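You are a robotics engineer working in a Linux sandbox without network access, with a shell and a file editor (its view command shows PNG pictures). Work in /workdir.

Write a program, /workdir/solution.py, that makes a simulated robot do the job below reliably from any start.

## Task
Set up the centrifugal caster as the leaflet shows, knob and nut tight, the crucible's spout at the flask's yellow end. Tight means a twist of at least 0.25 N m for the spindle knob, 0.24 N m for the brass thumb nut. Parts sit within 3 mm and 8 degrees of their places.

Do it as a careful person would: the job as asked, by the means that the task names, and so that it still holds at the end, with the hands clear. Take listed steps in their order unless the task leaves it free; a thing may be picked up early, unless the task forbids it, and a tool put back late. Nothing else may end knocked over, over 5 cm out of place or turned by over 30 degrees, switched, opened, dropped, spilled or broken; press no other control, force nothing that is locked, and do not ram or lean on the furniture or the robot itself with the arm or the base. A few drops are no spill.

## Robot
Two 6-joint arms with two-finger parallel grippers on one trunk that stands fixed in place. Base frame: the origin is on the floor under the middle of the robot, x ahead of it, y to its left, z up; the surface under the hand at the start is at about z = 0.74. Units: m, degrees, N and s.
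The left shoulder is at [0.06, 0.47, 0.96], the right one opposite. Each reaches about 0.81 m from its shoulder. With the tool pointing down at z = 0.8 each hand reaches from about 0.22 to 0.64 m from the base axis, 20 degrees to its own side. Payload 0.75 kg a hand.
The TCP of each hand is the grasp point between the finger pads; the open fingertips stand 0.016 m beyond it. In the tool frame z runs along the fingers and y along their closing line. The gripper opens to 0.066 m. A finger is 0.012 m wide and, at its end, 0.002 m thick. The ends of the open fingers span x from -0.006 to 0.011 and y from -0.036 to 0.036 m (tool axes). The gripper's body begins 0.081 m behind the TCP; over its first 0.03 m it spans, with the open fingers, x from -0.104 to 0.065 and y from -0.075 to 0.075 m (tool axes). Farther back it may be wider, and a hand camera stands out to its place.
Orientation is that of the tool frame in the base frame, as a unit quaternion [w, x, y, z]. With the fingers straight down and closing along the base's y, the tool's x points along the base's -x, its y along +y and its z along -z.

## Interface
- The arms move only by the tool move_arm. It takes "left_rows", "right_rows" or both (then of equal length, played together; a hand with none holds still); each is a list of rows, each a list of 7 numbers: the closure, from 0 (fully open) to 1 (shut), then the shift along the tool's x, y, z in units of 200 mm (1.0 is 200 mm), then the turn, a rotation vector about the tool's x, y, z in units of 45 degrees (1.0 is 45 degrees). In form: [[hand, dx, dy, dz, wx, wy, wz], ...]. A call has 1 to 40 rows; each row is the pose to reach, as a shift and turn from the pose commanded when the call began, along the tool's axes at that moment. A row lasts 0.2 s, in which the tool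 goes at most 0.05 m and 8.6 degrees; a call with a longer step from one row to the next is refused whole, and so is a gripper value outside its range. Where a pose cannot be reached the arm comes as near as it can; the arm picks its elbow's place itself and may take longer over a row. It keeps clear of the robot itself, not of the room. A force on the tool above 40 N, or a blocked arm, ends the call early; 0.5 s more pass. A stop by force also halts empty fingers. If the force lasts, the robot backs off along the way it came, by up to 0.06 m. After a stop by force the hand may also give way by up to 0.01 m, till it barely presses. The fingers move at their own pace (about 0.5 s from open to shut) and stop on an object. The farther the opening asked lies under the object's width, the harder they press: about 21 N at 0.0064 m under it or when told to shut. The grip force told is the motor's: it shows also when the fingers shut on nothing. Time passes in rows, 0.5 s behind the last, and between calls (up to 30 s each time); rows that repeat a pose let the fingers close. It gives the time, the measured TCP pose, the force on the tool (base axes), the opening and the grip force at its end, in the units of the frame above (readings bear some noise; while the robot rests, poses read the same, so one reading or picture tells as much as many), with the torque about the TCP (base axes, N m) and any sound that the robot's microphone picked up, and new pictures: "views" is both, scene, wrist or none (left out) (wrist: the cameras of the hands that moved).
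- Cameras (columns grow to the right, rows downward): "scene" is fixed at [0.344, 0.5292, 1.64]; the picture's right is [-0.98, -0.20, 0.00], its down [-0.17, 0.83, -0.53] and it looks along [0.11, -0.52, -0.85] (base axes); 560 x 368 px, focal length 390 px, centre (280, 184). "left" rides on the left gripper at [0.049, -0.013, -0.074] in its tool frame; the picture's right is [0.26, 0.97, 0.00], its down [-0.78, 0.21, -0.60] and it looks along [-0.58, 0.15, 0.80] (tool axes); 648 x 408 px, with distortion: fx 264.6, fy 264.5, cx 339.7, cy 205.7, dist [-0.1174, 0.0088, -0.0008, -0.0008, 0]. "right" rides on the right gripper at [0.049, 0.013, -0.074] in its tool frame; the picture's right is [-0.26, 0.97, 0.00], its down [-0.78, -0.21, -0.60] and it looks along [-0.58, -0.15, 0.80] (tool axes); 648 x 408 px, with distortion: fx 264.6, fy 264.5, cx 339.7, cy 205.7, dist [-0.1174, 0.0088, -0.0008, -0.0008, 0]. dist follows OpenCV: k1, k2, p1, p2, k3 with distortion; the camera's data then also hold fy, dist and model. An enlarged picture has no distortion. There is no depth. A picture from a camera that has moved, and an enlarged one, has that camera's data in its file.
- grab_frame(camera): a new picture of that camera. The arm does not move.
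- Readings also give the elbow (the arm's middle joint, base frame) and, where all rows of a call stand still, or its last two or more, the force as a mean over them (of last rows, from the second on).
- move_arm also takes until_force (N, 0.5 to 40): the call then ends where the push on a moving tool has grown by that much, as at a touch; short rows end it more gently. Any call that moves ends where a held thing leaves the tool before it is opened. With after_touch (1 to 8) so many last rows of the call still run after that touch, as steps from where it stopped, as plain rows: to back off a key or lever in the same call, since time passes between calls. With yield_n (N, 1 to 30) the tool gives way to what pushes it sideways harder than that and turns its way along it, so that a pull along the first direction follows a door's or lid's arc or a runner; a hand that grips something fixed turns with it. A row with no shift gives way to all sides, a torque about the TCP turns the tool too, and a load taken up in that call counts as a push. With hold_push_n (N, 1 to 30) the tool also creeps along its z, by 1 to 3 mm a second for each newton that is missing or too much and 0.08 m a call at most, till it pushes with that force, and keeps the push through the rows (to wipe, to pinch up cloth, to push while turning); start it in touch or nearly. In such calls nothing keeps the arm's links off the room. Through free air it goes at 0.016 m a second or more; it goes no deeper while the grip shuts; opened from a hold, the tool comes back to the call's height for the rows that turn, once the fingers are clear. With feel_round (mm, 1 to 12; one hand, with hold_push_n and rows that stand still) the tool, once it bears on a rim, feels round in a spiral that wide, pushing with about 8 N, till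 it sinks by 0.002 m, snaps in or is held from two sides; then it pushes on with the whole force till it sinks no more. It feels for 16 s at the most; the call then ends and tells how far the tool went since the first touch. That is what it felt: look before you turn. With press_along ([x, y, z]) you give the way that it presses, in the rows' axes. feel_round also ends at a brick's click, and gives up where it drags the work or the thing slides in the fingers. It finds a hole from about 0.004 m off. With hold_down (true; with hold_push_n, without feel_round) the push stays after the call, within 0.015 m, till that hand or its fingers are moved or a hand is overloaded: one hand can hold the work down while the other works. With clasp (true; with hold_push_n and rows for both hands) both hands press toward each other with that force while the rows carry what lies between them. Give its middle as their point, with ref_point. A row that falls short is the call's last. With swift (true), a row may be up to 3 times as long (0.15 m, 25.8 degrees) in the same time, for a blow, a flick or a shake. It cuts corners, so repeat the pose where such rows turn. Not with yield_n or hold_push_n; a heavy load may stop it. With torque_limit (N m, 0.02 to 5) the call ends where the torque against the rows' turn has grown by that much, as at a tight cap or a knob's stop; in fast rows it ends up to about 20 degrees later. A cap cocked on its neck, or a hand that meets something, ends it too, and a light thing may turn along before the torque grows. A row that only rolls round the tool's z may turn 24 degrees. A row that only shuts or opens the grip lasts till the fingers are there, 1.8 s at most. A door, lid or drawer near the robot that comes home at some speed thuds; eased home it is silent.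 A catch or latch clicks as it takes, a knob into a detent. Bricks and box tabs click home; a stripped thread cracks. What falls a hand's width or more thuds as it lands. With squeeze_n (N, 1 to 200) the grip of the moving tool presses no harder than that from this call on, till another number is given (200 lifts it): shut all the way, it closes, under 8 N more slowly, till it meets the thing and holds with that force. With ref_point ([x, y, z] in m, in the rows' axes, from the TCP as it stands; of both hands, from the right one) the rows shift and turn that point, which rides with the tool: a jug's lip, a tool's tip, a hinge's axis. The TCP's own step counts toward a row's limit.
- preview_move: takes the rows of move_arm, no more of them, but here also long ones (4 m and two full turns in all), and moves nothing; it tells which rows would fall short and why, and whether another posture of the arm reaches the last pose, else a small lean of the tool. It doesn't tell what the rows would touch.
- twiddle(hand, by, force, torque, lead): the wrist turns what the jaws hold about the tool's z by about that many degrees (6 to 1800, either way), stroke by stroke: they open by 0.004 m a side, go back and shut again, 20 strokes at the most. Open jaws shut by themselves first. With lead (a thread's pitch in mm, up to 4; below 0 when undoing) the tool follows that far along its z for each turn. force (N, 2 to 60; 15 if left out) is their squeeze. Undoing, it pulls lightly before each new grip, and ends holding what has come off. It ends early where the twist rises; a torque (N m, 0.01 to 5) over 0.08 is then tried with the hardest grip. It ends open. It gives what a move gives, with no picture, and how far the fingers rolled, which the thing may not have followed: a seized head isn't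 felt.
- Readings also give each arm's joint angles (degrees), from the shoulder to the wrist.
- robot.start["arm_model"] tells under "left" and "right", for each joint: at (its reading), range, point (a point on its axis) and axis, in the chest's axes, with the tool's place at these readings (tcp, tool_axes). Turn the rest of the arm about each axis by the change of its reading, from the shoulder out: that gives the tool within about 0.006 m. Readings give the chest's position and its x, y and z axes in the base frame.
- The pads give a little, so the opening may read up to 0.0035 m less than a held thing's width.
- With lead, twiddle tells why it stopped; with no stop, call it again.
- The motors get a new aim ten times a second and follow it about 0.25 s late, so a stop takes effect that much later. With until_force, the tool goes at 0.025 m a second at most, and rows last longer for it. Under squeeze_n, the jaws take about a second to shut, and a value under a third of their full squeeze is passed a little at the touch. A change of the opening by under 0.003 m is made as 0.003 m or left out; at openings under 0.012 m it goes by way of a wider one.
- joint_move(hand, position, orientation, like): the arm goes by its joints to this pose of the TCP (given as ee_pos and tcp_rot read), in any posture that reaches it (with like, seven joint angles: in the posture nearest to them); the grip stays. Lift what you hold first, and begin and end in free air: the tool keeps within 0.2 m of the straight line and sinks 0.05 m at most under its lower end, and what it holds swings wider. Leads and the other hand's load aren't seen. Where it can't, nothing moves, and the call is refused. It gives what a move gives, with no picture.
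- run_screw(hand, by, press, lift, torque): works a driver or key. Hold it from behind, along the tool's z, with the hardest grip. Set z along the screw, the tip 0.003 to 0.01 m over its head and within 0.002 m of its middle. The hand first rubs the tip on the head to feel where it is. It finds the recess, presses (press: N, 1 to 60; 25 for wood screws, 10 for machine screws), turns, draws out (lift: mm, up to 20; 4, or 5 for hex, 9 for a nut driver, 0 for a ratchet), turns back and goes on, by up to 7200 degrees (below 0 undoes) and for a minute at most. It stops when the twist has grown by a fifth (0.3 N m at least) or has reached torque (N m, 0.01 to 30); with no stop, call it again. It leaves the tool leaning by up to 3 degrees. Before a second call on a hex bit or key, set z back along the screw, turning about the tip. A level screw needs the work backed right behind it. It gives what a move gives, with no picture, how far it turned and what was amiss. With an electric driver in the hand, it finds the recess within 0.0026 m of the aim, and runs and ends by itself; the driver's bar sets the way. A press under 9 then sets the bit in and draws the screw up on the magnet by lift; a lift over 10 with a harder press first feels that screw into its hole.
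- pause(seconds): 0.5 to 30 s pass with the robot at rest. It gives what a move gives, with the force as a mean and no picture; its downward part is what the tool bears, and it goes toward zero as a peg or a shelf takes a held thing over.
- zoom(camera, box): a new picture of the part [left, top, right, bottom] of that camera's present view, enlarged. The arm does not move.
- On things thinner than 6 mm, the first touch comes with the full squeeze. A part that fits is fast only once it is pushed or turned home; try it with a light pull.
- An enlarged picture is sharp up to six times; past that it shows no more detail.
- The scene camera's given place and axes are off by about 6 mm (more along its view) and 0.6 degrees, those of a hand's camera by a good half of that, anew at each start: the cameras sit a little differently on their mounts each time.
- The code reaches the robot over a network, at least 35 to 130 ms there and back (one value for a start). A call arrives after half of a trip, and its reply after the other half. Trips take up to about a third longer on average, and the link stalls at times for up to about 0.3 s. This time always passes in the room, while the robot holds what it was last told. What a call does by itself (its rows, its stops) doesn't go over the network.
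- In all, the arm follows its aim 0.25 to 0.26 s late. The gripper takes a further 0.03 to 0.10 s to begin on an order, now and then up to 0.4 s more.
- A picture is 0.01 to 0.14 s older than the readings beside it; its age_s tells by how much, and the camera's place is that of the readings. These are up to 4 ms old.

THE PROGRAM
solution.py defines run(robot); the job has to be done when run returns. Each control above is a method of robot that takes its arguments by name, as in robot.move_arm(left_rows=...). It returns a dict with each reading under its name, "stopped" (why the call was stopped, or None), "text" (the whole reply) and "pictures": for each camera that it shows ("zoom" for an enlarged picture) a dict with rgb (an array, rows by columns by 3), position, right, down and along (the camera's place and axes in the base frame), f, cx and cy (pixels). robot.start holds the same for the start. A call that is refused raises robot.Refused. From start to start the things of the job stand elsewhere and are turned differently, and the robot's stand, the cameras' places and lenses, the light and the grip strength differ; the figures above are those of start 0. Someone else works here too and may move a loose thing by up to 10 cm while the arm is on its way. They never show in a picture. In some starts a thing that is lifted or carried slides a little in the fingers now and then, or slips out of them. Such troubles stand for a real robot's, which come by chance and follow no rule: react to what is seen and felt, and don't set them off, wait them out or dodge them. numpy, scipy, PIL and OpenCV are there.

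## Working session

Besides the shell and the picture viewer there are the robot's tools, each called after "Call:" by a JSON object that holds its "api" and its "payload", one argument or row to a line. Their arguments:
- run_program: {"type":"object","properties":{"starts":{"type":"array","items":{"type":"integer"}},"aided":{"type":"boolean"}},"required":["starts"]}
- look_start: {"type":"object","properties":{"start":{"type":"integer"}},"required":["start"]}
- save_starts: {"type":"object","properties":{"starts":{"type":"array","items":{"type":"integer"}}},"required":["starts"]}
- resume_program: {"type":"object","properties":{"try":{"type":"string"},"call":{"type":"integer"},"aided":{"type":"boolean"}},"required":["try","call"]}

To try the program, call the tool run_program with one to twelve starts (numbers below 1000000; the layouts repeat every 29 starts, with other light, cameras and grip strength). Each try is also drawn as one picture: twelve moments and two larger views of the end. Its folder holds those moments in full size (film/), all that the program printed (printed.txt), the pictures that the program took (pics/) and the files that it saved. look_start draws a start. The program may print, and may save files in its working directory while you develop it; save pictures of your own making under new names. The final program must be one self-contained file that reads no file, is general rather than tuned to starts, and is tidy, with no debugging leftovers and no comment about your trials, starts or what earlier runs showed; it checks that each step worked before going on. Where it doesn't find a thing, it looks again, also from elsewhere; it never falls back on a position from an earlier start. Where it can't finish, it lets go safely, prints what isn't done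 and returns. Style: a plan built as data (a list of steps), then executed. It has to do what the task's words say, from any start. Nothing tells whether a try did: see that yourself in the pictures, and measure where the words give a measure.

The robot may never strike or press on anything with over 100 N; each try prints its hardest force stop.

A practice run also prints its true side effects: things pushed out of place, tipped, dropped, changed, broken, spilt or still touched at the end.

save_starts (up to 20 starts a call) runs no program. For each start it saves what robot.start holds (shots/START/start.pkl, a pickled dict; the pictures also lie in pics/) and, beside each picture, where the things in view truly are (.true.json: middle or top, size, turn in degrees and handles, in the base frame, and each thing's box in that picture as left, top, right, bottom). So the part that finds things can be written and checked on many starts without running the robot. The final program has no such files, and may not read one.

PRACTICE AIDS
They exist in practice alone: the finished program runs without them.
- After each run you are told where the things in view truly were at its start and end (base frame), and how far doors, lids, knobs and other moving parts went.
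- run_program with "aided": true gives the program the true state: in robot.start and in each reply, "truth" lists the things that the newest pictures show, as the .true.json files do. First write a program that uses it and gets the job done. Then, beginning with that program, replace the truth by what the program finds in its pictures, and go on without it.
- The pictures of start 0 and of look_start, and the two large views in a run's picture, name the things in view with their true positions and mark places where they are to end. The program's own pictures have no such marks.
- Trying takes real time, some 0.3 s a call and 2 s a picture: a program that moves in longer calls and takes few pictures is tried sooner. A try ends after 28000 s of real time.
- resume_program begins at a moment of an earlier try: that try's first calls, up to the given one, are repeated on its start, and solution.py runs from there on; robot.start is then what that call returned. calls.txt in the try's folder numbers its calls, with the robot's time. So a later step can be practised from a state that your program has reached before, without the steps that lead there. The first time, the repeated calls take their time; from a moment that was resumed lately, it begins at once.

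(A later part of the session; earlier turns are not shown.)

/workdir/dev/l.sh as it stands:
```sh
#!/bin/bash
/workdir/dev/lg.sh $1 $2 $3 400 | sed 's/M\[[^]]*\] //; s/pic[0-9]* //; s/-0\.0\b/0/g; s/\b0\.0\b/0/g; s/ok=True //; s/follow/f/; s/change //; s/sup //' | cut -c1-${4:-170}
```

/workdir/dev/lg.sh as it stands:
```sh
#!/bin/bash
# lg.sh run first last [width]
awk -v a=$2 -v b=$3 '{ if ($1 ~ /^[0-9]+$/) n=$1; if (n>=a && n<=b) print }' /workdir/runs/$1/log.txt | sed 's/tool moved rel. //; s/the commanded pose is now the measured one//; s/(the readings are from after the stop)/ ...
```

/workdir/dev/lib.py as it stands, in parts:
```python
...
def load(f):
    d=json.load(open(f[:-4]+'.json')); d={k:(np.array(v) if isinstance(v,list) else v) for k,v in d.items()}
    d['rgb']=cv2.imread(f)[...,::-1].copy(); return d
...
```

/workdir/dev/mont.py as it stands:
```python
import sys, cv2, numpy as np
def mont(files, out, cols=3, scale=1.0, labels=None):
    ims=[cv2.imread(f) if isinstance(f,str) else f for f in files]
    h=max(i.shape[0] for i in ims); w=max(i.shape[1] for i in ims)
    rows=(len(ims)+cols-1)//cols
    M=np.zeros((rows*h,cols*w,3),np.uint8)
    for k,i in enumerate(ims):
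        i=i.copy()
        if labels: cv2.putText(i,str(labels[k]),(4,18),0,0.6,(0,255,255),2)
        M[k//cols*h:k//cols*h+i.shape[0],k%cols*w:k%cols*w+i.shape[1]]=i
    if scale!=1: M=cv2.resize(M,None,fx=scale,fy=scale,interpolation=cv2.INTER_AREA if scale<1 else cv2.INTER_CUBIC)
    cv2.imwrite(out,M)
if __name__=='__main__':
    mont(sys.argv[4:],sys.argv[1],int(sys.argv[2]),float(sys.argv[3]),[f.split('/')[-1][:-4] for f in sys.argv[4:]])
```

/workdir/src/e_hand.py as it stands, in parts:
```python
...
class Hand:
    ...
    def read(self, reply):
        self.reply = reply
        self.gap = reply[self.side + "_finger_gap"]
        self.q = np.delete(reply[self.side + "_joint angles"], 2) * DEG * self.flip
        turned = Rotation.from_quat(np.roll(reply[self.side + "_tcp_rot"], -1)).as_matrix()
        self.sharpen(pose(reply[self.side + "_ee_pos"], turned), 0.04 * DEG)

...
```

View /workdir/runs/042_start102/film.png

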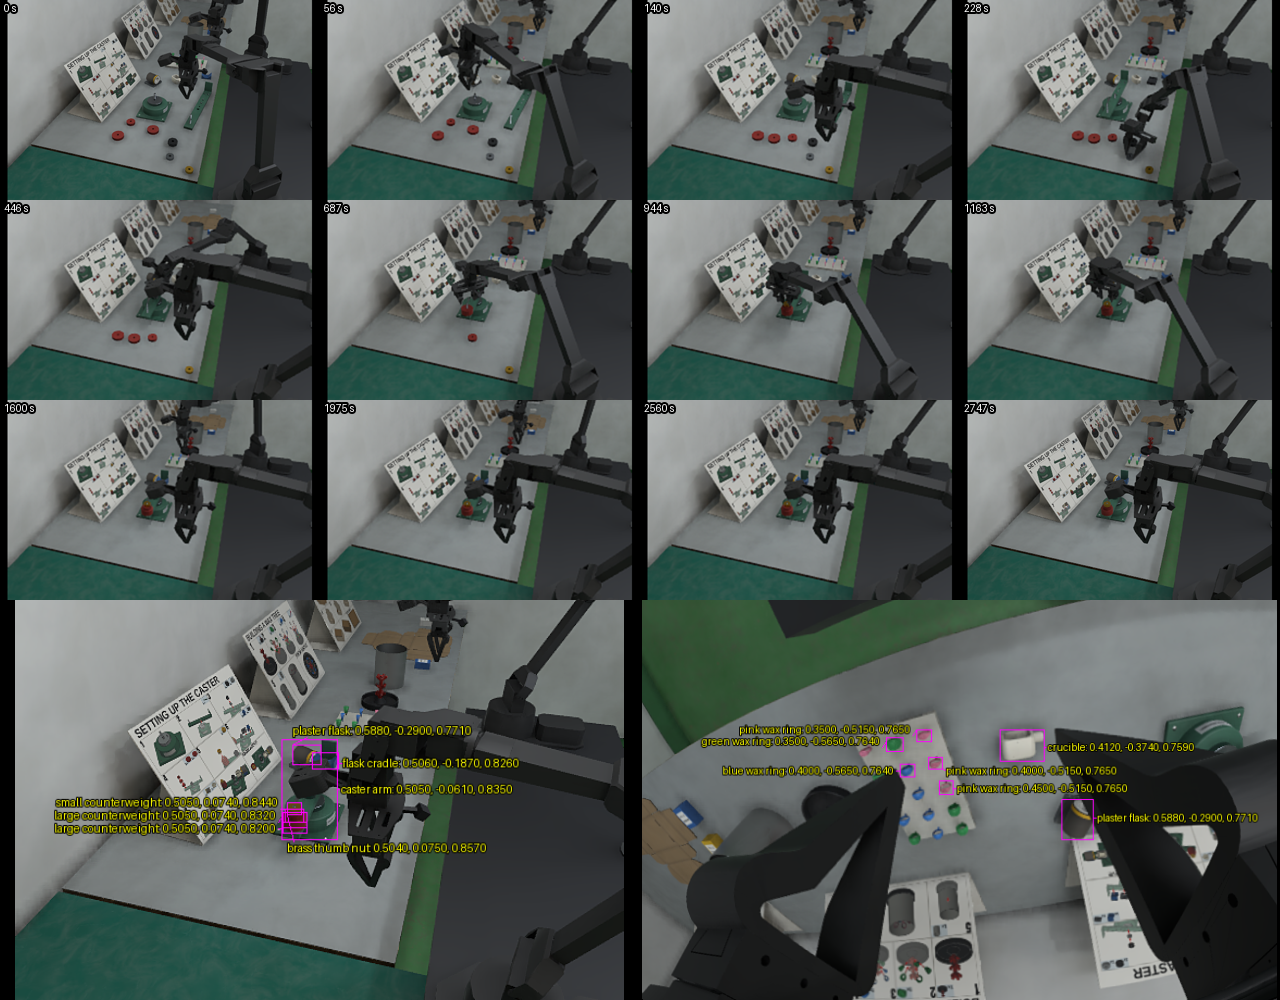

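```bash
cd /workdir/dev; cat t57.py; timeout 500 python3 t57.py 2>&1 | tail -60
```

```text
import glob,re,sys,numpy as np,collections
n=0
for f in sorted(glob.glob(f'/workdir/runs/*/log.txt')):
    L=open(f).read().split('\n'); take=None; n+=sum(l.startswith('TAKE') for l in L)
    T={int(l.split()[0]):float(l.split()[1]) for l in open(f.replace('log.txt','calls.txt')) if l[0].isdigit()}
    g=None;k=0
    for i,l in enumerate(L):
        if l.startswith('TAKE'): take=l;k+=1
        if ' grip 0 ' in l: g=int(l.split()[0])
        if 'STOPPED' in l and 'left the tool' in l:
            nx=[x for x in L[i+1:i+4] if re.match(r'  \d',x)][:1]
            c=int(nx[0].split()[0]) if nx else 0
            print(f.split('/')[3],k,take and take[5:],'|',c,'dt',round(T.get(c,0)-T.get(g,0),1),nx[0][:95] if nx else '',[x[10:] for x in L[i+1:i+2] if 'SOUND' in x])
print(n)
014_start4 0 None | 68 dt 1.8   68 r follow 4 to (250.0 -32.6 792.7) miss (3.6 6.8 7.8)(1.3 -0.9 0.0) F(-1.0 -2.5 0.1) M[0.19 []
016_start12 0 None | 46 dt 4.4   46 l follow 13 to (516.5 40.8 898.5) miss (-131.2 12.1 -62.8)(-1.2 0.1 -1.6) F(3.4 -2.0 0.6)  []
021_start2 2 arm r cost 3.8 w40 lean 24 cant -4 slant 0 at (279.6 -15.2 740.0) to (499.9 1.9 802.0) | 132 dt 59.7   132 r follow 6 to (494.4 -33.0 893.0) miss (-26.1 -25.8 -62.8)(-7.6 8.6 -0.0) F(-0.7 -3.8 7.5 []
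026_start61 8 large weight l cost 0.2 w52 lean 20 cant -0 slant 0 at (420.7 22.7 740.0) to (551.4 110.7 826.1) | 441 dt 3.8   441 l follow 5 to (420.3 23.5 859.8) miss (0.9 -2.9 5.0)(-0.9 -0.4 0.1) F(-0.9 1.1 -0.1) M[0. []
026_start68 4 arm l cost 14.1 w40 lean 43 cant 8 slant 0 at (461.7 76.1 740.0) to (598.6 43.1 802.0) | 141 dt 21.0   141 l grip 50 F(-11.6 6.3 0.4) M[-0.17, -0.13, 0.12] gap 50.3/0.0 []
028_start48 3 arm r cost 14.2 w40 lean 43 cant -8 slant 0 at (412.1 42.6 740.0) to (611.6 12.3 802.0) | 109 dt 28.3   109 l grip 62 F(-1.6 -1.0 -1.9) M[-0.04, -0.12, 0.0] gap 62.3/0.0 []
029_start68 6 arm l cost 13.4 w40 lean 43 cant 8 slant 0 at (461.0 136.5 739.9) to (597.0 46.8 802.0) | 178 dt 56.6   178 l grip 50 F(-4.2 2.5 1.1) M[-0.08, 0.08, -0.05] gap 50.0/0.2 []
029_start68 11 small weight l cost 1.8 w40 lean 24 cant -0 slant 0 at (601.2 248.4 740.0) to (599.8 166.6 838.4) | 504 dt 1.5   504 l follow 3 to (600.2 249.1 781.2) miss (0.1 -1.0 1.8)(-0.3 -0.1 -0.2) F(2.2 -1.2 -1.6) M[ []
031_start46 5 arm l cost 5.2 w40 lean 40 cant 4 slant 0 at (321.0 173.3 740.1) to (571.5 75.2 802.0) | 130 dt 4.1   130 l follow 4 to (320.5 193.5 843.0) miss (1.4 -0.2 6.1)(-0.1 -0.4 0.0) F(-2.4 2.0 -0.3) M[- ['eard: thud, thud, thud']
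031_start60 4 collar l cost 1.0 w32 lean 28 cant 0 slant 0 at (310.9 185.1 740.0) to (497.3 0.9 814.0) | 135 dt 6.3   135 l follow 20 to (493.7 4.8 887.9) miss (-67.8 95.2 -47.8)(0.2 -0.1 47.8) F(-0.2 -0.4 0.1)  []
032_start46 1 large weight l cost 0.2 w52 lean 12 cant 0 slant 0 at (514.9 205.3 740.0) to (460.0 200.0 740.0) | 72 dt 3.4   72 l follow 1 to (515.3 203.0 777.6) miss (0.3 -0.1 -0.1)(-0.0 -0.1 -0.0) F(-0.9 1.0 -0.8) M[ []
032_start46 4 cradle r cost 1.3 w40 lean 16 cant 0 slant 0 at (579.7 -75.7 740.0) to (500.0 -125.0 740.0) | 123 dt 1.9   123 r follow 3 to (569.2 -87.1 781.1) miss (-0.3 -0.7 -5.0)(-0.3 0.2 0.0) F(0.9 1.2 -2.3) M[0 []
033_start64 10 small weight l cost 0.0 w40 lean 8 cant 0 slant 0 at (324.6 97.6 740.0) to (451.1 155.0 838.3) | 436 dt 3.8   436 l follow 4 to (325.9 96.5 836.8) miss (-1.1 1.9 0.3)(0.0 -0.0 -0.1) F(-0.8 1.8 0.0) M[-0. []
033_start72 4 arm r cost 3.1 w40 lean 28 cant -0 slant 0 at (321.5 81.5 739.9) to (509.5 -37.5 802.0) | 177 dt 46.1   177 r grip 50 F(-2.3 -2.6 -1.0) M[-0.05, -0.02, -0.04] gap 49.7/0.1 []
034_start69 12 nut l cost 0.5 w30 lean 20 cant 0 slant 0 at (468.0 239.1 740.0) to (564.0 110.6 856.7) | 539 dt 1.6   539 l follow 3 to (468.7 236.1 781.9) miss (0.8 -0.3 0.6)(-0.1 -0.2 -0.2) F(-1.8 0.4 -0.6) M[ []
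034_start76 9 nut l cost 0.2 w30 lean -0 cant 0 slant 0 at (262.0 224.1 740.0) to (457.2 125.7 857.9) | 377 dt 2.2   377 l follow 3 to (264.2 216.9 780.1) miss (0.0 -0.1 -0.9)(0.1 -0.1 -0.0) F(1.5 -2.7 -0.1) M[ []
034_start77 3 arm r cost 13.6 w40 lean 47 cant -8 slant 0 at (411.8 42.3 740.0) to (611.7 12.5 802.0) | 146 dt 106.3   146 r grip 50 F(6.0 4.3 -0.1) M[-0.06, 0.06, 0.18] gap 50.2/0.0 []
034_start79 2 small weight l cost 0.4 w40 lean 16 cant 0 slant 0 at (504.3 38.9 740.0) to (460.0 100.0 740.0) | 85 dt 1.8   85 l follow 3 to (504.3 41.6 779.4) miss (0.3 -0.9 2.0)(-0.3 -0.1 -0.1) F(-3.1 3.3 0.3) M[-0. []
035_start85 12 carriage r cost 3.8 w4 lean 36 cant -0 slant 0 at (520.3 -274.4 740.0) to (538.0 -18.0 813.9) | 649 dt 27.5   649 r follow 22 to (490.7 -271.2 827.3) miss (45.0 169.4 81.4)(59.8 -1.2 -1.5) F(-12.4 -7.8 - []
035_start90 3 arm r cost 6.6 w40 lean 44 cant -4 slant 0 at (330.6 -1.1 740.0) to (545.0 -8.4 802.0) | 122 dt 57.0   122 l grip 66 F(-2.0 0.1 -1.5) M[-0.09, -0.1, -0.04] gap 66.0/0.0 []
035_start97 4 arm l cost 12.4 w40 lean 47 cant 8 slant 0 at (441.5 52.9 740.0) to (597.2 46.2 802.0) | 132 dt 32.5   132 l grip 50 F(3.0 -1.1 -0.2) M[0.01, 0.1, -0.11] gap 49.6/0.0 []
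036_start97 2 arm l cost 12.7 w40 lean 47 cant 8 slant 0 at (597.0 45.4 801.5) to (597.2 46.2 802.0) | 350 dt 10.8   350 l follow 8 to (614.4 32.4 836.0) miss (3.4 -1.7 1.2)(0.3 -1.5 5.9) F(0.0 -0.3 0.0) M[-0.0 []
037_start97 1 arm l cost 16.1 w40 lean 48 cant 4 slant 0 at (596.7 46.3 813.3) to (597.2 46.2 802.0) | 276 dt 48.1   276 l grip 50 F(4.4 -1.1 -0.6) M[0.04, -0.01, -0.03] gap 50.4/0.1 []
037_start97 2 arm l cost 19.6 w40 lean 48 cant 0 slant 0 at (597.4 45.5 802.0) to (597.2 46.2 802.0) | 383 dt 18.8   383 l follow 8 to (614.9 32.2 841.5) miss (5.4 -1.1 2.2)(-0.5 -0.9 4.6) F(1.0 -0.5 0.5) M[0.0 []
037_start97 3 arm l cost 12.2 w40 lean 47 cant 8 slant 0 at (596.9 46.7 802.6) to (597.2 46.2 802.0) | 487 dt 2.8   487 l follow 9 to (615.5 37.3 846.5) miss (3.1 -2.6 3.0)(-0.5 -1.4 -0.2) F(2.6 -2.9 -0.4) M[0 []
037_start97 4 arm l cost 12.7 w40 lean 47 cant 8 slant 0 at (597.3 45.5 801.5) to (597.2 46.2 802.0) | 589 dt 13.0   589 l follow 8 to (614.6 33.9 847.3) miss (4.6 -4.3 17.9)(-1.6 -2.0 -0.0) F(4.2 -3.8 1.2) M[0 []
037_start97 5 arm l cost 12.5 w40 lean 47 cant 8 slant 0 at (597.5 45.4 801.1) to (597.2 46.2 802.0) | 710 dt 45.5   710 l grip 50 F(-9.2 4.3 1.1) M[-0.06, -0.1, 0.2] gap 49.8/0.0 []
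038_start85 11 carriage r cost 3.7 w4 lean 36 cant -0 slant 0 at (541.0 -248.3 740.0) to (544.9 -13.9 813.9) | 646 dt 4.3   646 r follow 8 to (571.9 -251.6 924.3) miss (-0.9 0.1 -64.8)(-0.0 -0.0 -0.1) F(0.1 -0.7 0.4)  []
038_start97 4 arm l cost 12.4 w40 lean 47 cant 8 slant 0 at (440.4 51.8 740.0) to (600.0 49.1 802.0) | 131 dt 38.8   131 l grip 50 F(1.0 -1.5 -0.3) M[0.06, -0.01, -0.05] gap 49.6/0.2 []
042_start102 12 crucible r cost 0.5 w38 lean 12 cant 0 slant 0 at (470.2 -340.1 740.0) to (510.2 -118.2 822.2) | 760 dt 4.6   760 r follow 8 to (470.8 -339.3 931.2) miss (1.2 0.8 -9.9)(0.1 -0.2 -0.1) F(-2.9 -2.1 -1.5) M []
042_start98 12 cradle r cost 3.3 w56 lean -4 cant 7 slant 0 at (580.2 -251.3 740.0) to (560.9 -132.3 812.7) | 813 dt 4.1   813 r follow 8 to (583.8 -253.6 922.8) miss (1.2 -0.6 -42.6)(-0.2 0.1 -0.1) F(4.0 1.1 1.1) M[ []
1420
```

```bash
cd /workdir; cat src/b_shape.py src/d_fit.py; cat dev/lib.py
```

```text
# ------------------------------------------------------------------ shapes

Solid = namedtuple("Solid", "planes corners middle radius")


class Shape:
    """A thing as convex solids with points along its edges; it is built in millimetres."""

    def __init__(self, spacing=1.5):
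        self.spacing = spacing
        self.solids = []
        self.edges = np.zeros((0, 13))

    def line(self, a, b, face1=UP, face2=UP, outline_only=False):
        a, b = np.asarray(a, float), np.asarray(b, float)
        count = max(1, int(norm(b - a) / self.spacing + 0.37))
        points = a + (b - a) * ((np.arange(count) + 0.5) / count)[:, None]
        rest = np.tile(np.r_[unit(b - a), face1, face2, outline_only], (count, 1))
        self.edges = np.vstack([self.edges, np.c_[points * MM, rest]])
        return self

    def mark(self, ring, face=UP):
        """A closed line on a face, such as the rim of a hole."""
        for a, b in zip(ring, np.roll(ring, -1, 0)):
            self.line(a, b, face, face)
        return self

    def loft(self, rings, soft=(), crease=35, drawn=True):
        """A solid through rings; the rings in `soft` and flat creases show as an outline only."""
        rings = np.asarray(rings, float)
        thinned = rings[:, ::max(1, rings.shape[1] // 16)].reshape(-1, 3) * MM
        planes = np.unique(ConvexHull(thinned).equations.round(6), axis=0)
        self.solids.append(Solid(planes, thinned, thinned.mean(0), norm(thinned - thinned.mean(0)).max()))
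        if not drawn:
            return self
        ahead = np.roll(rings, -1, 1)
        sides = unit(np.cross(ahead[1:] - rings[:-1], rings[1:] - ahead[:-1]))
        caps = unit(np.cross(rings, ahead).sum(1))[:, None] * np.ones_like(rings)
        faces = np.concatenate([-caps[:1], sides, caps[-1:]])
        faces *= np.sign(caps[0, 0] @ (rings[-1].mean(0) - rings[0].mean(0)))
        for k, ring in enumerate(rings):
            for i, corner in enumerate(ring):
                self.line(corner, ahead[k, i], faces[k, i], faces[k + 1, i], k in soft)
                if k:
                    f, g = faces[k, i], faces[k, i - 1]
                    self.line(rings[k - 1, i], corner, f, g, f @ g > np.cos(crease * DEG))
        return self

    def lathe(self, profile, x=0.0, y=0.0, sides=48, **style):
        return self.loft([circle(r, z, x, y, sides) for r, z in profile], **style)

    def box(self, x0, x1, y0, y1, z0, z1, **style):
        return self.loft([oblong(x0, x1, y0, y1, z) for z in (z0, z1)], **style)

    def joined(self, other, T):
        """This shape together with another one at T."""
        both, R = Shape(), T[:3, :3]
        both.solids = self.solids + [Solid(planes @ inv(T), apply(T, corners), apply(T, middle), radius)
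                                     for planes, corners, middle, radius in other.solids]
        both.edges = np.vstack([self.edges, np.c_[
            apply(T, other.edges[:, :3]), (other.edges[:, 3:12].reshape(-1, 3) @ R.T).reshape(-1, 9), other.edges[:, 12]]])
        return both

    @cached_property
    def corners(self):
        return np.vstack([solid.corners for solid in self.solids])

    @cached_property
    def skin(self):
        """Points all over the thing, to test for collisions."""
        thinned = self.edges[np.unique((self.edges[:, :3] / (5 * MM)).round(), axis=0, return_index=True)[1], :3]
        return np.vstack([self.corners, thinned])

    @cached_property
    def end_for_end(self):
        x = self.solids[0].corners[:, 0]
        return pose((x.min() + x.max(), 0, 0), rz(np.pi))

    @cached_property
    def marks(self):
        """The shape with only those edges that tell one end of it from the other."""
        marks = self.joined(Shape(), np.eye(4))
        own, turned = (np.c_[apply(T, self.edges[:, :3]), abs(self.edges[:, 3:6]) * 5 * MM]
                       for T in (np.eye(4), self.end_for_end))
        marks.edges = self.edges[KDTree(turned).query(own)[0] > 2 * MM]
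        return marks

    def facing(self, eye):
        """The edge points, with their directions, that face an eye."""
        ray = eye - self.edges[:, :3]
        a, b = (ray * self.edges[:, 6:9]).sum(1) > 0, (ray * self.edges[:, 9:12]).sum(1) > 0
        return self.edges[np.where(self.edges[:, 12] > 0, a ^ b, a | b), :6]

    def hides(self, eye, points, margin):
        """Which of the points the thing, grown by a margin, hides from an eye."""
        hidden = np.zeros(len(points), bool)
        rays = unit(points - eye)
        for planes, _, middle, radius in self.solids:
            along = rays @ (middle - eye)
            near = np.flatnonzero((norm(middle - eye) ** 2 - along ** 2 < (radius + abs(margin)) ** 2) & ~hidden)
            start = points[near] @ planes[:, :3].T + planes[:, 3] - margin
            slope = planes[:, :3] @ eye + planes[:, 3] - margin - start + 1e-12
            cut = -start / slope
            hidden[near] = (np.where(slope < 0, cut, 0).max(1, initial=0)
                            < np.where(slope > 0, cut, 1).min(1, initial=1))
        return hidden

    def distance(self, points, far=0.05):
        """A lower bound of the nearest point's distance from the thing; below 0 inside it."""
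        for planes, _, middle, radius in self.solids:
            near = points[((points - middle) ** 2).sum(1) < (radius + max(far, 0)) ** 2]
            far = (near @ planes[:, :3].T + planes[:, 3]).max(1).min(initial=far)
        return far


def circle(r, z, x=0.0, y=0.0, sides=32):
    a = np.arange(sides) * 2 * np.pi / sides
    return np.c_[x + r * np.cos(a), y + r * np.sin(a), np.full(sides, z)]


def oblong(x0, x1, y0, y1, z, r=0.0):
    """A rectangle, with its corners rounded by r."""
    middles = [(x1 - r, y1 - r), (x0 + r, y1 - r), (x0 + r, y0 + r), (x1 - r, y0 + r)]
    return np.array([(x + r * np.cos(a), y + r * np.sin(a), z) for k, (x, y) in enumerate(middles)
                     for a in (k + np.linspace(0, 1, 6 if r else 1)) * np.pi / 2])


# ------------------------------------------------------------------ fitting shapes to pictures

class Body:
    """A shape with its pose, in the room or, if held, in the tool frame."""

    def __init__(self, name, T, held=False, shape=None):
        self.name, self.kind, self.T, self.held = name, KINDS.get(name), T, held
        self.shape = shape or self.kind.shape
        self.support, self.seen, self.spread, self.sliding = 0.0, 0, (None, None), False

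    @property
    def load(self):
        return self.kind.mass * (0.35 if self.sliding else 1)

    def extent(self):
        """The points of its skin in the room, and the box around them."""
        if self.spread[0] is not self.T or self.spread[1] is not self.shape:
            skin = apply(self.T, self.shape.skin)
            self.spread = self.T, self.shape, skin, skin.min(0), skin.max(0)
        return self.spread[2:]


class Picture:
    """A picture without distortion; `mount` is its camera's pose on whatever carries it."""

    def __init__(self, data, mount=None):
        self.rgb, self.f, self.centre = data["rgb"], data["f"], np.array([data["cx"], data["cy"]]) - 0.5
        self.valid = np.ones(self.rgb.shape[:2], np.uint8)
        if data.get("dist") is not None:
            lens = np.array([[self.f, 0, self.centre[0]], [0, data["fy"], self.centre[1]], [0, 0, 1]])
            size = (int(self.rgb.shape[1] * 1.2), int(self.rgb.shape[0] * 1.2))
            self.centre = self.centre * 1.2
            flat = np.array([[self.f, 0, self.centre[0]], [0, self.f, self.centre[1]], [0, 0, 1]])
            maps = cv2.initUndistortRectifyMap(lens, np.array(data["dist"], float), None, flat, size, cv2.CV_32FC1)
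            self.rgb = cv2.remap(self.rgb, *maps, cv2.INTER_CUBIC, borderMode=cv2.BORDER_REPLICATE)
            self.valid = cv2.remap(self.valid, *maps, cv2.INTER_NEAREST)
        self.size = np.array(self.rgb.shape[1::-1])
        self.mount = np.eye(4) if mount is None else mount
        self.tone = np.log(self.rgb.astype(np.float32) + 25)
        self.blurs, self.ridges = {}, {}

    def project(self, points):
        return points[..., :2] / np.maximum(points[..., 2:], 0.005) * self.f + self.centre

    def shows(self, uv, border=3):
        inside = ((uv > border) & (uv < self.size - 1 - border)).all(-1)
        at = np.where(inside[..., None], uv, 0).astype(int)
        return inside & (self.valid[at[..., 1], at[..., 0]] > 0)

    def blurred(self, sigma):
        if sigma not in self.blurs:
            self.blurs[sigma] = cv2.GaussianBlur(self.tone, (0, 0), sigma)
        return self.blurs[sigma]

    def edges_across(self, uv, normal, stride, count):
        """The three clearest edges on a short line through each point: offsets and strengths."""
        image = self.blurred(0.7 * stride)
        line = uv[:, None] + (np.arange(-count - 2, count + 3) * stride)[:, None] * normal[:, None]
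        side = normal[:, None, ::-1] * [-1, 1] * (1 + 0.5 * stride)
        profile = sum(cv2.remap(image, (line + k * side).astype(np.float32), None, cv2.INTER_LINEAR,
                                borderMode=cv2.BORDER_REPLICATE) for k in (-1, 0, 1)) / 3
        slope = norm(profile[:, 2:] - profile[:, :-2])
        floor = max(0.012, 3.5 * np.percentile(slope, 30))
        a, b, c = slope[:, :-2], slope[:, 1:-1], slope[:, 2:]
        peaks = np.where((b > a) & (b >= c) & (b > floor), b, 0)
        offsets = (np.arange(-count, count + 1) + 0.5 * (c - a) / np.maximum(2 * b - a - c, 1e-6)) * stride
        best = np.argsort(-peaks, 1)[:, :3]
        peaks = np.take_along_axis(peaks, best, 1)
        return np.where(peaks > 0, np.take_along_axis(offsets, best, 1), 0), peaks ** 2 / (peaks ** 2 + (2.5 * floor) ** 2)

    def edge_maps(self, shrink):
        """Of the picture made smaller: how much of an edge each pixel is, in eight directions."""
        if shrink not in self.ridges:
            small = cv2.resize(self.tone, None, fx=1 / shrink, fy=1 / shrink, interpolation=cv2.INTER_AREA)
            gx, gy = cv2.Sobel(small, -1, 1, 0, scale=0.25), cv2.Sobel(small, -1, 0, 1, scale=0.25)
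            xx, yy, xy = (gx * gx).sum(2), (gy * gy).sum(2), (gx * gy).sum(2)
            self.ridges[shrink] = [
                cv2.GaussianBlur((((xx - yy) * np.cos(a) + 2 * xy * np.sin(a)) / (xx + yy + 0.01))
                                 .astype(np.float32).clip(-0.3), (0, 0), 0.8) for a in np.arange(8) * np.pi / 4]
        return self.ridges[shrink]


def camera_pose(data):
    axes = np.column_stack([data["right"], data["down"], data["along"]])
    return pose(data["position"], Rotation.from_matrix(axes).as_matrix())


def in_camera(picture, carrier, body):
    return inv(picture.mount) @ (body.T if body.held else inv(carrier) @ body.T)


def outline(picture, carrier, body, others=(), most=500):
    """The edge points of a body that the picture shows, with their pixels and normals there."""
    C = in_camera(picture, carrier, body)
    eye = inv(C)[:3, 3]
    edges = body.shape.facing(eye)
    points = apply(C, edges[:, :3])
    edges = edges[(points[:, 2] > 0.02) & picture.shows(picture.project(points))]
    edges = edges[~body.shape.hides(eye, edges[:, :3], -0.15 * MM)]
    for other in others:
        if other is not body and len(edges):
            back = inv(in_camera(picture, carrier, other))
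            edges = edges[~other.shape.hides(back[:3, 3], apply(back @ C, edges[:, :3]), 0.8 * MM)]
    edges = edges[np.linspace(0, len(edges), min(most, len(edges)), endpoint=False).astype(int)]
    uv = picture.project(apply(C, edges[:, :3]))
    along = unit(picture.project(apply(C, edges[:, :3] + 0.1 * MM * edges[:, 3:])) - uv)
    return edges[:, :3], uv, along[:, ::-1] * [-1, 1]


def best_shift(picture, uv, normal, reach, shrink):
    """The shift within `reach` pixels that lays an outline best on the picture's edges, and its score."""
    maps = picture.edge_maps(shrink)
    r = int(np.ceil(reach / shrink))
    rows, columns = maps[0].shape
    score = np.zeros((2 * r + 1, 2 * r + 1), np.float32)
    bins = np.round(np.arctan2(normal[:, 1], normal[:, 0]) * 8 / np.pi).astype(int) % 8
    for (u, v), k in zip(np.round((uv + 0.5) / shrink - 0.5).astype(int).tolist(), bins):
        u0, u1, v0, v1 = max(u - r, 0), min(u + r + 1, columns), max(v - r, 0), min(v + r + 1, rows)
        score[v0 - v + r:v1 - v + r, u0 - u + r:u1 - u + r] += maps[k][v0:v1, u0:u1]
    v, u = np.unravel_index(score.argmax(), score.shape)
    return np.array([u - r, v - r], float) * shrink, score.max() / max(len(uv), 1)


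def fit(pictures, carrier, play, free, screens=(), reach=8.0, start=None):
    """Move bodies, and the carrier of the camera, till their edges lie on those of the pictures.

    `free` maps each body, and `play` the carrier, to how far it may be off along and about its own
    axes. `screens` only hide things. Gives the carrier's pose and the covariance of all the poses.
    """
    bodies = list(free)
    expected = [carrier] + [body.T for body in bodies]
    carrier = carrier if start is None else start
    stiffness = 1 / np.maximum(np.concatenate([play] + list(free.values())), 1e-6) ** 2
    stages = [reach / 2.5 ** k for k in range(4) if reach / 2.5 ** k > 4.5] + [4.0]
    for span in stages:
        stride = max(1, round(span / 7))
        found = []
        for picture in pictures:
            for k, body in enumerate(bodies):
                points, uv, normal = outline(picture, carrier, body, bodies + list(screens))
                if len(points):
                    offsets, strength = picture.edges_across(uv, normal, stride, int(np.ceil(span / stride)))
                    found.append((picture, k, points, normal, (uv * normal).sum(1)[:, None] + offsets, strength))
        for width in np.geomspace(0.6 * span, max(0.7, 0.15 * span), 7):
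            poses = [carrier] + [body.T for body in bodies]
            matrix = np.diag(stiffness)
            vector = stiffness * np.concatenate([between(T, E) for T, E in zip(poses, expected)])
            tally = np.zeros((len(bodies), 2))
            for picture, k, points, normal, targets, strength in found:
                C = in_camera(picture, carrier, bodies[k])
                X = apply(C, points)
                miss = targets - (picture.project(X) * normal).sum(1)[:, None]
                share = strength * np.exp(-0.5 * (miss / width) ** 2)
                share *= strength / (share.sum(1, keepdims=True) + 0.15) / (1.5 * width) ** 2
                slope = np.c_[normal, -(normal * X[:, :2]).sum(1) / X[:, 2]] * picture.f / X[:, 2:]
                own, tool = slope @ C[:3, :3], slope @ picture.mount[:3, :3].T * (not bodies[k].held)
                J = np.c_[-tool, np.cross(tool, apply(picture.mount, X)), own, np.cross(points, own)]
                at = np.r_[0:6, 6 * k + 6:6 * k + 12]
                matrix[np.ix_(at, at)] += J.T @ (J * share.sum(1)[:, None])
                vector[at] += J.T @ (share * miss).sum(1)
                tally[k] += ((abs(miss) < 1.5) & (strength > 0)).any(1).sum(), len(points)
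            change = np.linalg.solve(matrix, vector).reshape(-1, 6)
            carrier = carrier @ step(change[0])
            for body, x in zip(bodies, change[1:]):
                body.T = body.T @ step(x)
    for body, (hits, count) in zip(bodies, tally):
        body.support, body.seen = hits / max(count, 1), int(count)
    return carrier, np.linalg.inv(matrix)


def slack(shift=0.0, lift=0.0, tilt=0.0, spin=0.0):
    """How far a pose may be off: mm across and along its z, degrees across and about its z."""
    return np.array([shift * MM, shift * MM, lift * MM, tilt * DEG, tilt * DEG, spin * DEG])


import glob,json,pickle,sys,os,time
sys.path.insert(0,'/workdir/dev')
from mont import mont
for _f in sorted(glob.glob('/workdir/src/*.py')): exec(compile(open(_f).read(),_f,'exec'),globals())
np.set_printoptions(precision=4,suppress=True,linewidth=180)
def load(f):
    d=json.load(open(f[:-4]+'.json')); d={k:(np.array(v) if isinstance(v,list) else v) for k,v in d.items()}
    d['rgb']=cv2.imread(f)[...,::-1].copy(); return d
def draw(pic,carrier,bodies,screens=(),s=2,gain=1.4):
    im=cv2.resize(np.clip(pic.rgb[...,::-1]*float(gain),0,255).astype(np.uint8),None,fx=s,fy=s,interpolation=cv2.INTER_CUBIC)
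    cols=[(0,255,255),(255,0,255),(255,255,0),(0,128,255),(0,255,0)]
    for k,b in enumerate(bodies):
        _,uv,_=outline(pic,carrier,b,list(bodies)+list(screens),900)
        for u,v in (uv+.5)*s-.5: cv2.circle(im,(int(u*16),int(v*16)),12 if s>1 else 6,cols[k%5],-1,cv2.LINE_AA if s>1 else 8,4)
    return im
def backproj(d,uv,z):
    C=camera_pose(d); uv=np.array(uv,float); r=np.c_[(uv-[d['cx'],d['cy']])/d['f'],np.ones(len(uv))]@C[:3,:3].T
    return C[:3,3]+r*((z-C[2,3])/r[:,2])[:,None]
def runlog(run):
    L=pickle.load(open(f'/workdir/runs/{run}/log.pkl','rb')); fs=sorted(glob.glob(f'/workdir/runs/{run}/pics/*_zoom.png'),key=lambda f:int(f.split('/')[-1].split('_')[0])); k=0; last=L[0][2]
    for n,a,r in L:
        if 'left_ee_pos' in r: last=r
        if n=='zoom': r['file']=fs[k]; r['last']=last; k+=1
    return L
def rpose(r,h): return pose(r[h+'_ee_pos'],Rotation.from_quat(r[h+'_tcp_rot'],scalar_first=True).as_matrix())
def plot(series,title='',w=520,h=380,xl=None,yl=None,line=False):
    im=np.full((h,w,3),255,np.uint8); X=np.concatenate([np.ravel(s[0]) for s in series]);Y=np.concatenate([np.ravel(s[1]) for s in series])
    xl=xl or (X.min(),X.max()+1e-9); yl=yl or (Y.min(),Y.max()+1e-9)
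    f=lambda x,y:(int(40+(x-xl[0])/(xl[1]-xl[0])*(w-50)),int(h-20-(y-yl[0])/(yl[1]-yl[0])*(h-40)))
    def ticks(a,b):
        s=10**np.floor(np.log10((b-a)/4)); s*=max(k for k in (1,2,5) if k*s<=(b-a)/4*1.001); return np.arange(np.ceil(a/s),np.floor(b/s)+1)*s
    for x in ticks(*xl): cv2.line(im,f(x,yl[0]),f(x,yl[1]),(220,220,220)); cv2.putText(im,'%g'%round(x,6),(f(x,0)[0]-10,h-5),0,0.4,(0,0,0))
    for y in ticks(*yl): cv2.line(im,f(xl[0],y),f(xl[1],y),(220,220,220)); cv2.putText(im,'%g'%round(y,6),(2,f(0,y)[1]+4),0,0.4,(0,0,0))
    cols=[(200,0,0),(0,0,220),(0,150,0),(0,150,220),(180,0,180),(150,150,0),(0,0,0),(120,120,120)]
    for k,(x,y) in enumerate(series):
        P=[f(a,b) for a,b in zip(x,y)]
        for p in P: cv2.circle(im,p,2,cols[k%8],-1)
        if line and P: cv2.polylines(im,[np.array(P)],False,cols[k%8])
    cv2.putText(im,title,(45,14),0,0.5,(0,0,0)); return im
def runlog(run):
    L=pickle.load(open(f'/workdir/runs/{run}/log.pkl','rb')); last=L[0][2]
    fs=sorted([f for f in glob.glob(f'/workdir/runs/{run}/pics/*.png') if not os.path.basename(f).startswith('000_')],key=lambda f:int(f.split('/')[-1].split('_')[0])); k=0
    for c in last['pictures']: last['pictures'][c]['rgb']=np.zeros((408,648,3),np.uint8)
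    for n,a,r in L:
        if 'left_ee_pos' in r: last=r
        if n in ('zoom','grab_frame'): r['file']=fs[k]; r['last']=last; k+=1
    return L
from types import SimpleNamespace as NS
KIND={'caster arm':'arm','spindle collar':'collar','large counterweight':'large weight','small counterweight':'small weight','crucible carriage':'carriage','crucible':'crucible','flask cradle':'cradle','plaster flask':'flask','spindle knob':'knob','brass thumb nut':'nut'}
def tpose(t):
    k=KIND[t['name']]; T=pose([*t['centre'][:2],t['foot_top_z'][0]],rz(t['yaw']*DEG))
    if k=='arm': T=T@pose([-16*MM,0,0])
    if k=='crucible': T=T@pose([-7*MM,0,0])
    if k=='flask': T[2,3]=t['centre'][2]-0.025; T=T@pose(R=rz(90*DEG))
    return T
def state(run,call):
    class Up(pickle.Unpickler):
        def persistent_load(s,p): return globals().get(p[1]) if p[0]=='g' else KINDS[p[1]] if p[0]=='k' else KINDS[p[1]].shape
    P=Up(open(f'/workdir/runs/{run}/state_{call}.pkl','rb')).load()
    for h in P.hands: h.__dict__.setdefault('offset_sums',0.1*np.eye(6,7))
    return P
```

```bash
cd /workdir; grep -l DROP runs/*/printed.txt | while read f; do echo "== $f"; grep -v '^$' $f | cut -c1-110 | head -14; done; grep -n "true" runs/042_start102/log.txt | tail -1 | cut -c1-250; cd dev; python3 - <<'E'
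from lib import *
L=pickle.load(open('/workdir/runs/042_start102/log.pkl','rb'))
for c in (760,766,768,770):
    print(c,[t for t in L[c][2].get('truth',[]) if t['name']=='crucible'], L[c][2]['text'][-200:] if c==760 else '')
E
```

```text
== runs/033_start63/printed.txt
[60] DROP arm z 0.037
[62] fit arm: dropped
[71] fit arm: the arm is not where it was
[80] fit arm: the arm is not where it was
[134] DROP collar z 0.057
[136] fit collar: dropped
[618] DROP cradle z 0.115
[620] fit cradle: dropped
[736] fit cradle: no cradle is to be seen
RuntimeError: too many troubles
== runs/033_start64/printed.txt
[72] DROP arm z 0.120
[74] fit arm: dropped
[178] DROP knob z 0.126
[180] fit knob: dropped
[363] DROP large weight z 0.099
[365] fit large weight: dropped
[436] fit small weight: the left arm stopped: stopped in row 6 (left hand): the held thing left the tool; the 
[457] DROP small weight z 0.120
[459] fit small weight: dropped
[470] fit small weight: the small weight is not where it was
[480] fit small weight: the small weight is not where it was
[490] fit small weight: the small weight is not where it was
[500] fit small weight: the small weight is not where it was
[510] fit small weight: the small weight is not where it was
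== runs/033_start65/printed.txt
[69] DROP arm z 0.067
[71] fit arm: dropped
[117] fit arm: the arm is not where it was
[163] fit arm: the arm is not where it was
[175] fit arm: no grasp takes the arm to its place
[175] fit arm: no grasp takes the arm to its place
[175] fit arm: no grasp takes the arm to its place
[175] fit arm: no grasp takes the arm to its place
[175] fit arm: no grasp takes the arm to its place
steps 3/16 calls 177 pics 107 t=359 real 769 cpu 292
== runs/033_start67/printed.txt
[83] DROP small weight z 0.020
[85] make room for arm: dropped
[104] DROP carriage z 0.035
[106] make room for arm: dropped
[447] DROP large weight z 0.116
[449] fit large weight: dropped
[564] DROP nut z 0.086
[566] fit nut: dropped
[773] DROP cradle z 0.124
[775] fit cradle: dropped
[842] DROP crucible z 0.109
[844] fit crucible: dropped
[894] DROP flask z 0.044
[896] fit flask: dropped
== runs/033_start70/printed.txt
[57] DROP small weight z 0.032
[59] make room for arm: dropped
[77] DROP carriage z 0.078
[79] make room for arm: dropped
[136] DROP arm z 0.114
[138] fit arm: dropped
[182] fit arm: the left arm stopped: stopped in row 3 (left hand): the force on the tool passed its limit
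[188] fit arm: the arm is not where it was
[226] fit arm: the arm is not where it was
[241] fit arm: the arm is not where it was
[285] fit arm: the left arm stopped: stopped in row 4 (left hand): the force on the tool passed its limit
[298] fit arm: the arm is not where it was
[335] fit arm: the arm is not where it was
steps 3/16 calls 338 pics 158 t=625 real 913 cpu 145
== runs/033_start71/printed.txt
[49] make room for arm: the collar is not where it was
[73] DROP carriage z 0.020
[75] make room for arm: dropped
[110] DROP arm z 0.105
[112] fit arm: dropped
[158] fit collar: no grasp takes the collar to its place
[160] fit collar: no grasp takes the collar to its place
[161] fit collar: no grasp takes the collar to its place
[161] fit collar: no grasp takes the collar to its place
[161] fit collar: no grasp takes the collar to its place
[161] fit collar: no grasp takes the collar to its place
[161] fit collar: no grasp takes the collar to its place
[161] fit collar: no grasp takes the collar to its place
steps 4/16 calls 163 pics 76 t=313 real 513 cpu 64
== runs/033_start72/printed.txt
[67] DROP large weight z 0.080
[69] make room for arm: dropped
[116] fit arm: the arm does not go on
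[197] fit arm: the arm does not show on its seat
[358] fit arm: no arm is to be seen
[423] fit arm: no arm is to be seen
RuntimeError: too many troubles
806:  759 r pic195 held crucible sup 0.78/255 change (-0.0 -0.1 -0.3)(-0.2 -0.0 -0.1) at (471.4 -339.7 761.5) tilt 0.5 true [[0.463, -0.329, 0.779] y137.0 t0 z[0.761, 0.798]]
760 [{'name': 'crucible', 'centre': [0.412, -0.374, 0.759], 'size': [0.066, 0.038, 0.036], 'yaw': 86.0, 'tilt': 90, 'foot_top_z': [0.74, 0.778]}] position: [0.0, -0.0002, 0.9601]
chest axes: [[1.0, 0.0, 0.0], [0.0, 1.0, 0.0], [0.0, 0.0, 1.0]]
stopped in row 8 (right hand): the held thing left the tool; the commanded pose is now the measured one
766 [{'name': 'crucible', 'centre': [0.412, -0.374, 0.759], 'size': [0.066, 0.038, 0.036], 'yaw': 86.0, 'tilt': 90, 'foot_top_z': [0.74, 0.778]}] 
768 [{'name': 'crucible', 'centre': [0.412, -0.374, 0.759], 'size': [0.066, 0.038, 0.036], 'yaw': 86.0, 'tilt': 90, 'foot_top_z': [0.74, 0.778]}] 
770 [{'name': 'crucible', 'centre': [0.412, -0.374, 0.759], 'size': [0.066, 0.038, 0.036], 'yaw': 86.0, 'tilt': 90, 'foot_top_z': [0.74, 0.778]}] 
```

```bash
cd /workdir; dev/l.sh 042_start94 258 275 200; cat dev/sum.sh; for r in 031_start46 031_start60 032_start46 026_start61; do echo $r; cut -c1-120 runs/$r/printed.txt | head -6; done
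```

```text
  258 swing -4 M 0.34 gap 39.7
  259 swing -4 M 0.45 gap 39.7
  260 swing -4 M 0.46 gap 39.7
  261 swing -4 M 0.61 gap 39.7
  262 swing -4 M 0.73 gap 39.9
   STOPPED (not really) out of reach
  263 l grip 58 F(0.5 0.9 0.2) gap 58.0/0.1
  264 l f 5 to (516.2 103.0 870.7) miss (3.1 -2.5 26.1)(-1.0 -1.2 0.1) F(0.6 -0.8 -0.8) gap 58.0/0
== DONE tighten knob: call 264 t=475.7
TAKE large weight l cost 0.2 w52 lean 12 cant 0 slant 0 at (598.8 288.4 740.0) to (515.8 223.8 814.3)
  265 l grip 66 F(0.6 -0.7 -0.4) gap 65.9/0
  266 l f 17 to (599.1 287.1 818.0) miss (5.2 -2.9 27.8)(-1.2 -1.4 0.1) F(-1.6 1.7 0.2) gap 65.9/0
fit the large weight: the left hand was held up
== RECOVER: call 266 t=482.3
  267 JUMP
TAKE large weight l cost 0.2 w52 lean 12 cant 0 slant 0 at (598.8 288.4 740.0) to (515.8 223.8 814.3)
  268 l f 5 to (599.1 287.1 818.0) miss (-1.2 -0.1 -3.9)(0.2 0.4 -0.1) F(-2.3 0.6 -1.4) gap 65.9/0.2
  269 l large weight 0.93/178 (-0.2 1.1 -1.2)(0 0.1 0)
  270 l f 4 to (598.9 286.1 782.0) miss (-1.1 0.7 0.5)(0 0.2 0.1) F(-0.3 -0.1 -0.9) gap 65.9/0
  271 l large weight 0.92/178 (-0.1 -0.3 0.3)(0 0 0)
  272 l f 3 to (599.1 286.4 762.0) miss (0.6 0.6 1.2)(0.1 0.1 0.1) F(4.6 -0.7 0.1) gap 65.9/0
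  273 l large weight 0.93/178 (0.3 -0.2 0.1)(0 0 0)
  274 l f 2 to (598.7 286.6 758.0) miss (-0.5 0.1 0)(0.1 0.2 -0.1) F(-1.4 0.9 -1.0) gap 65.9/0.2
  275 l grip 0 F(4.5 -1.6 -0.2) gap 51.5/26.9
#!/bin/bash
grep -E "^(==|TAKE|[a-z])|INSPECT|STOPPED|SOUND" /workdir/runs/$1/log.txt | sed 's/ true \[\[.*//; s/the commanded pose is now the measured one//; s/(the readings are from after the stop)//' | cut -c1-${2:-150}
031_start46
[77] make room for arm: the fingers missed the collar
[130] fit arm: the left arm stopped: stopped in row 6 (left hand): the held thing left the tool; the comm
[252] fit arm: no arm is to be seen
[310] fit arm: no arm is to be seen
[368] fit arm: no arm is to be seen
[426] fit arm: no arm is to be seen
031_start60
[62] make room for arm: the small weight is not where it was
[135] fit collar: the left arm stopped: stopped in row 10 (left hand): the held thing left the tool; the com
steps 16/16 calls 716 pics 224 t=1198 real 2422 cpu 93
032_start46
[72] make room for arm: the left arm stopped: stopped in row 3 (left hand): the held thing left the tool; the comm
[123] make room for arm: the right arm stopped: stopped in row 5 (right hand): the held thing left the tool; the co
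steps 5/16 calls 255 pics 105 t=436 real 614 cpu 57
026_start61
[149] fit collar: the collar is not where it was
[441] fit large weight: the left arm stopped: stopped in row 6 (left hand): the held thing left the tool; the comm
[755] fit crucible: the fingers missed the crucible
[766] fit crucible: the fingers missed the crucible
[777] fit crucible: the fingers missed the crucible
[787] fit crucible: the fingers missed the crucible
```

```bash
cd /workdir/dev; python3 - <<'E'
import pickle,glob,collections,re
C=collections.Counter(); ex={}
for f in sorted(glob.glob('/workdir/runs/0[34]*/log.txt')):
    if 'out of reach' not in open(f).read(): continue
    try: L=pickle.load(open(f[:-3]+'pkl','rb'))
    except Exception as e: continue
    for c,(n,a,r) in enumerate(L):
        if 'out of reach' in r['text']:
            l=[x for x in r['text'].split('\n') if 'out of reach' in x][0]
            k=re.sub(r'[\d.]+','N',l).replace('right','left'); C[k]+=1; ex.setdefault(k,[]).append((f.split('/')[3],c,l))
for k,v in C.items(): print(v,ex[k][-1],[e[:2] for e in ex[k][-8:]])
E
grep -A3 "not really" /workdir/runs/0{38,42}*/log.txt | sed 's/M\[[^]]*\] //; s/.workdir.runs.//; s/log.txt//' | cut -c1-150 | head -50
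```

```text
2 ('042_start94', 263, "left hand out of reach, approached as far as the arm can: row 1 (row 1: the arm can't take that pose from this posture; short by 0.0 m and 3.0 degrees)") [('030_start43', 298), ('042_start94', 263)]
042_start94/:   STOPPED (not really) out of reach
042_start94/-  263 l grip 58 F(0.5 0.9 0.2) gap 58.0/0.1
042_start94/-  264 l follow 5 to (516.2 103.0 870.7) miss (3.1 -2.5 26.1)(-1.0 -1.2 0.1) F(0.6 -0.8 -0.8) gap 58.0/0.0
042_start94/-== DONE tighten knob: call 264 t=475.7
```

```bash
cd /workdir/dev; python3 - <<'E'
import pickle,glob,collections,re
C=collections.Counter(); ex={}
for f in sorted(glob.glob('/workdir/runs/0*/log.pkl')):
    try: L=pickle.load(open(f,'rb'))
    except Exception as e: continue
    for c,x in enumerate(L):
        try: r=x[2]; t=r['text']
        except Exception: continue
        if 'out of reach' in t or r.get('stopped') or 'measured one' in t:
            k=('reach' if 'out of reach' in t else '',re.sub(r'[\d.]+','N',str(r.get('stopped'))).replace('right','left')[:75],'measured one' in t); C[k]+=1; ex.setdefault(k,[]).append((f.split('/')[3],c))
for k,v in C.items(): print(v,k,ex[k][-3:])
E
grep -A3 "not really" /workdir/runs/030_start43/log.txt | sed 's/M\[[^]]*\] //; s/.workdir.runs.//; s/log.txt//' | cut -c1-150 | head -8
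```

```text
23 ('reach', 'None', False) [('025_start7', 273), ('030_start43', 298), ('042_start94', 263)]
31 ('', 'stopped in row N (left hand): the held thing left the tool; the commanded p', True) [('038_start97', 130), ('042_start102', 760), ('042_start98', 813)]
48 ('', 'stopped in row N (left hand): the force on the tool passed its limit at N N', True) [('036_start97', 339), ('036_start97', 340), ('038_start90', 373)]
1 ('', 'stopped in row N (left hand): the torque grew by the amount asked; the comm', True) [('017_start4', 125)]
42 ('', 'stopped in row N (left hand): the arm was blocked; the commanded pose is no', True) [('028_start68', 138), ('028_start68', 141), ('035_start87', 659)]
   STOPPED (not really) out of reach
  298 r grip 58 F(-2.2 -0.1 -0.2) gap 58.1/0.0
  299 r follow 5 to (509.7 -38.8 871.9) miss (1.6 3.2 25.5)(1.1 -1.1 -0.1) F(3.8 3.0 0.1) gap 58.1/0.1
== DONE tighten knob: call 299 t=555.6
```

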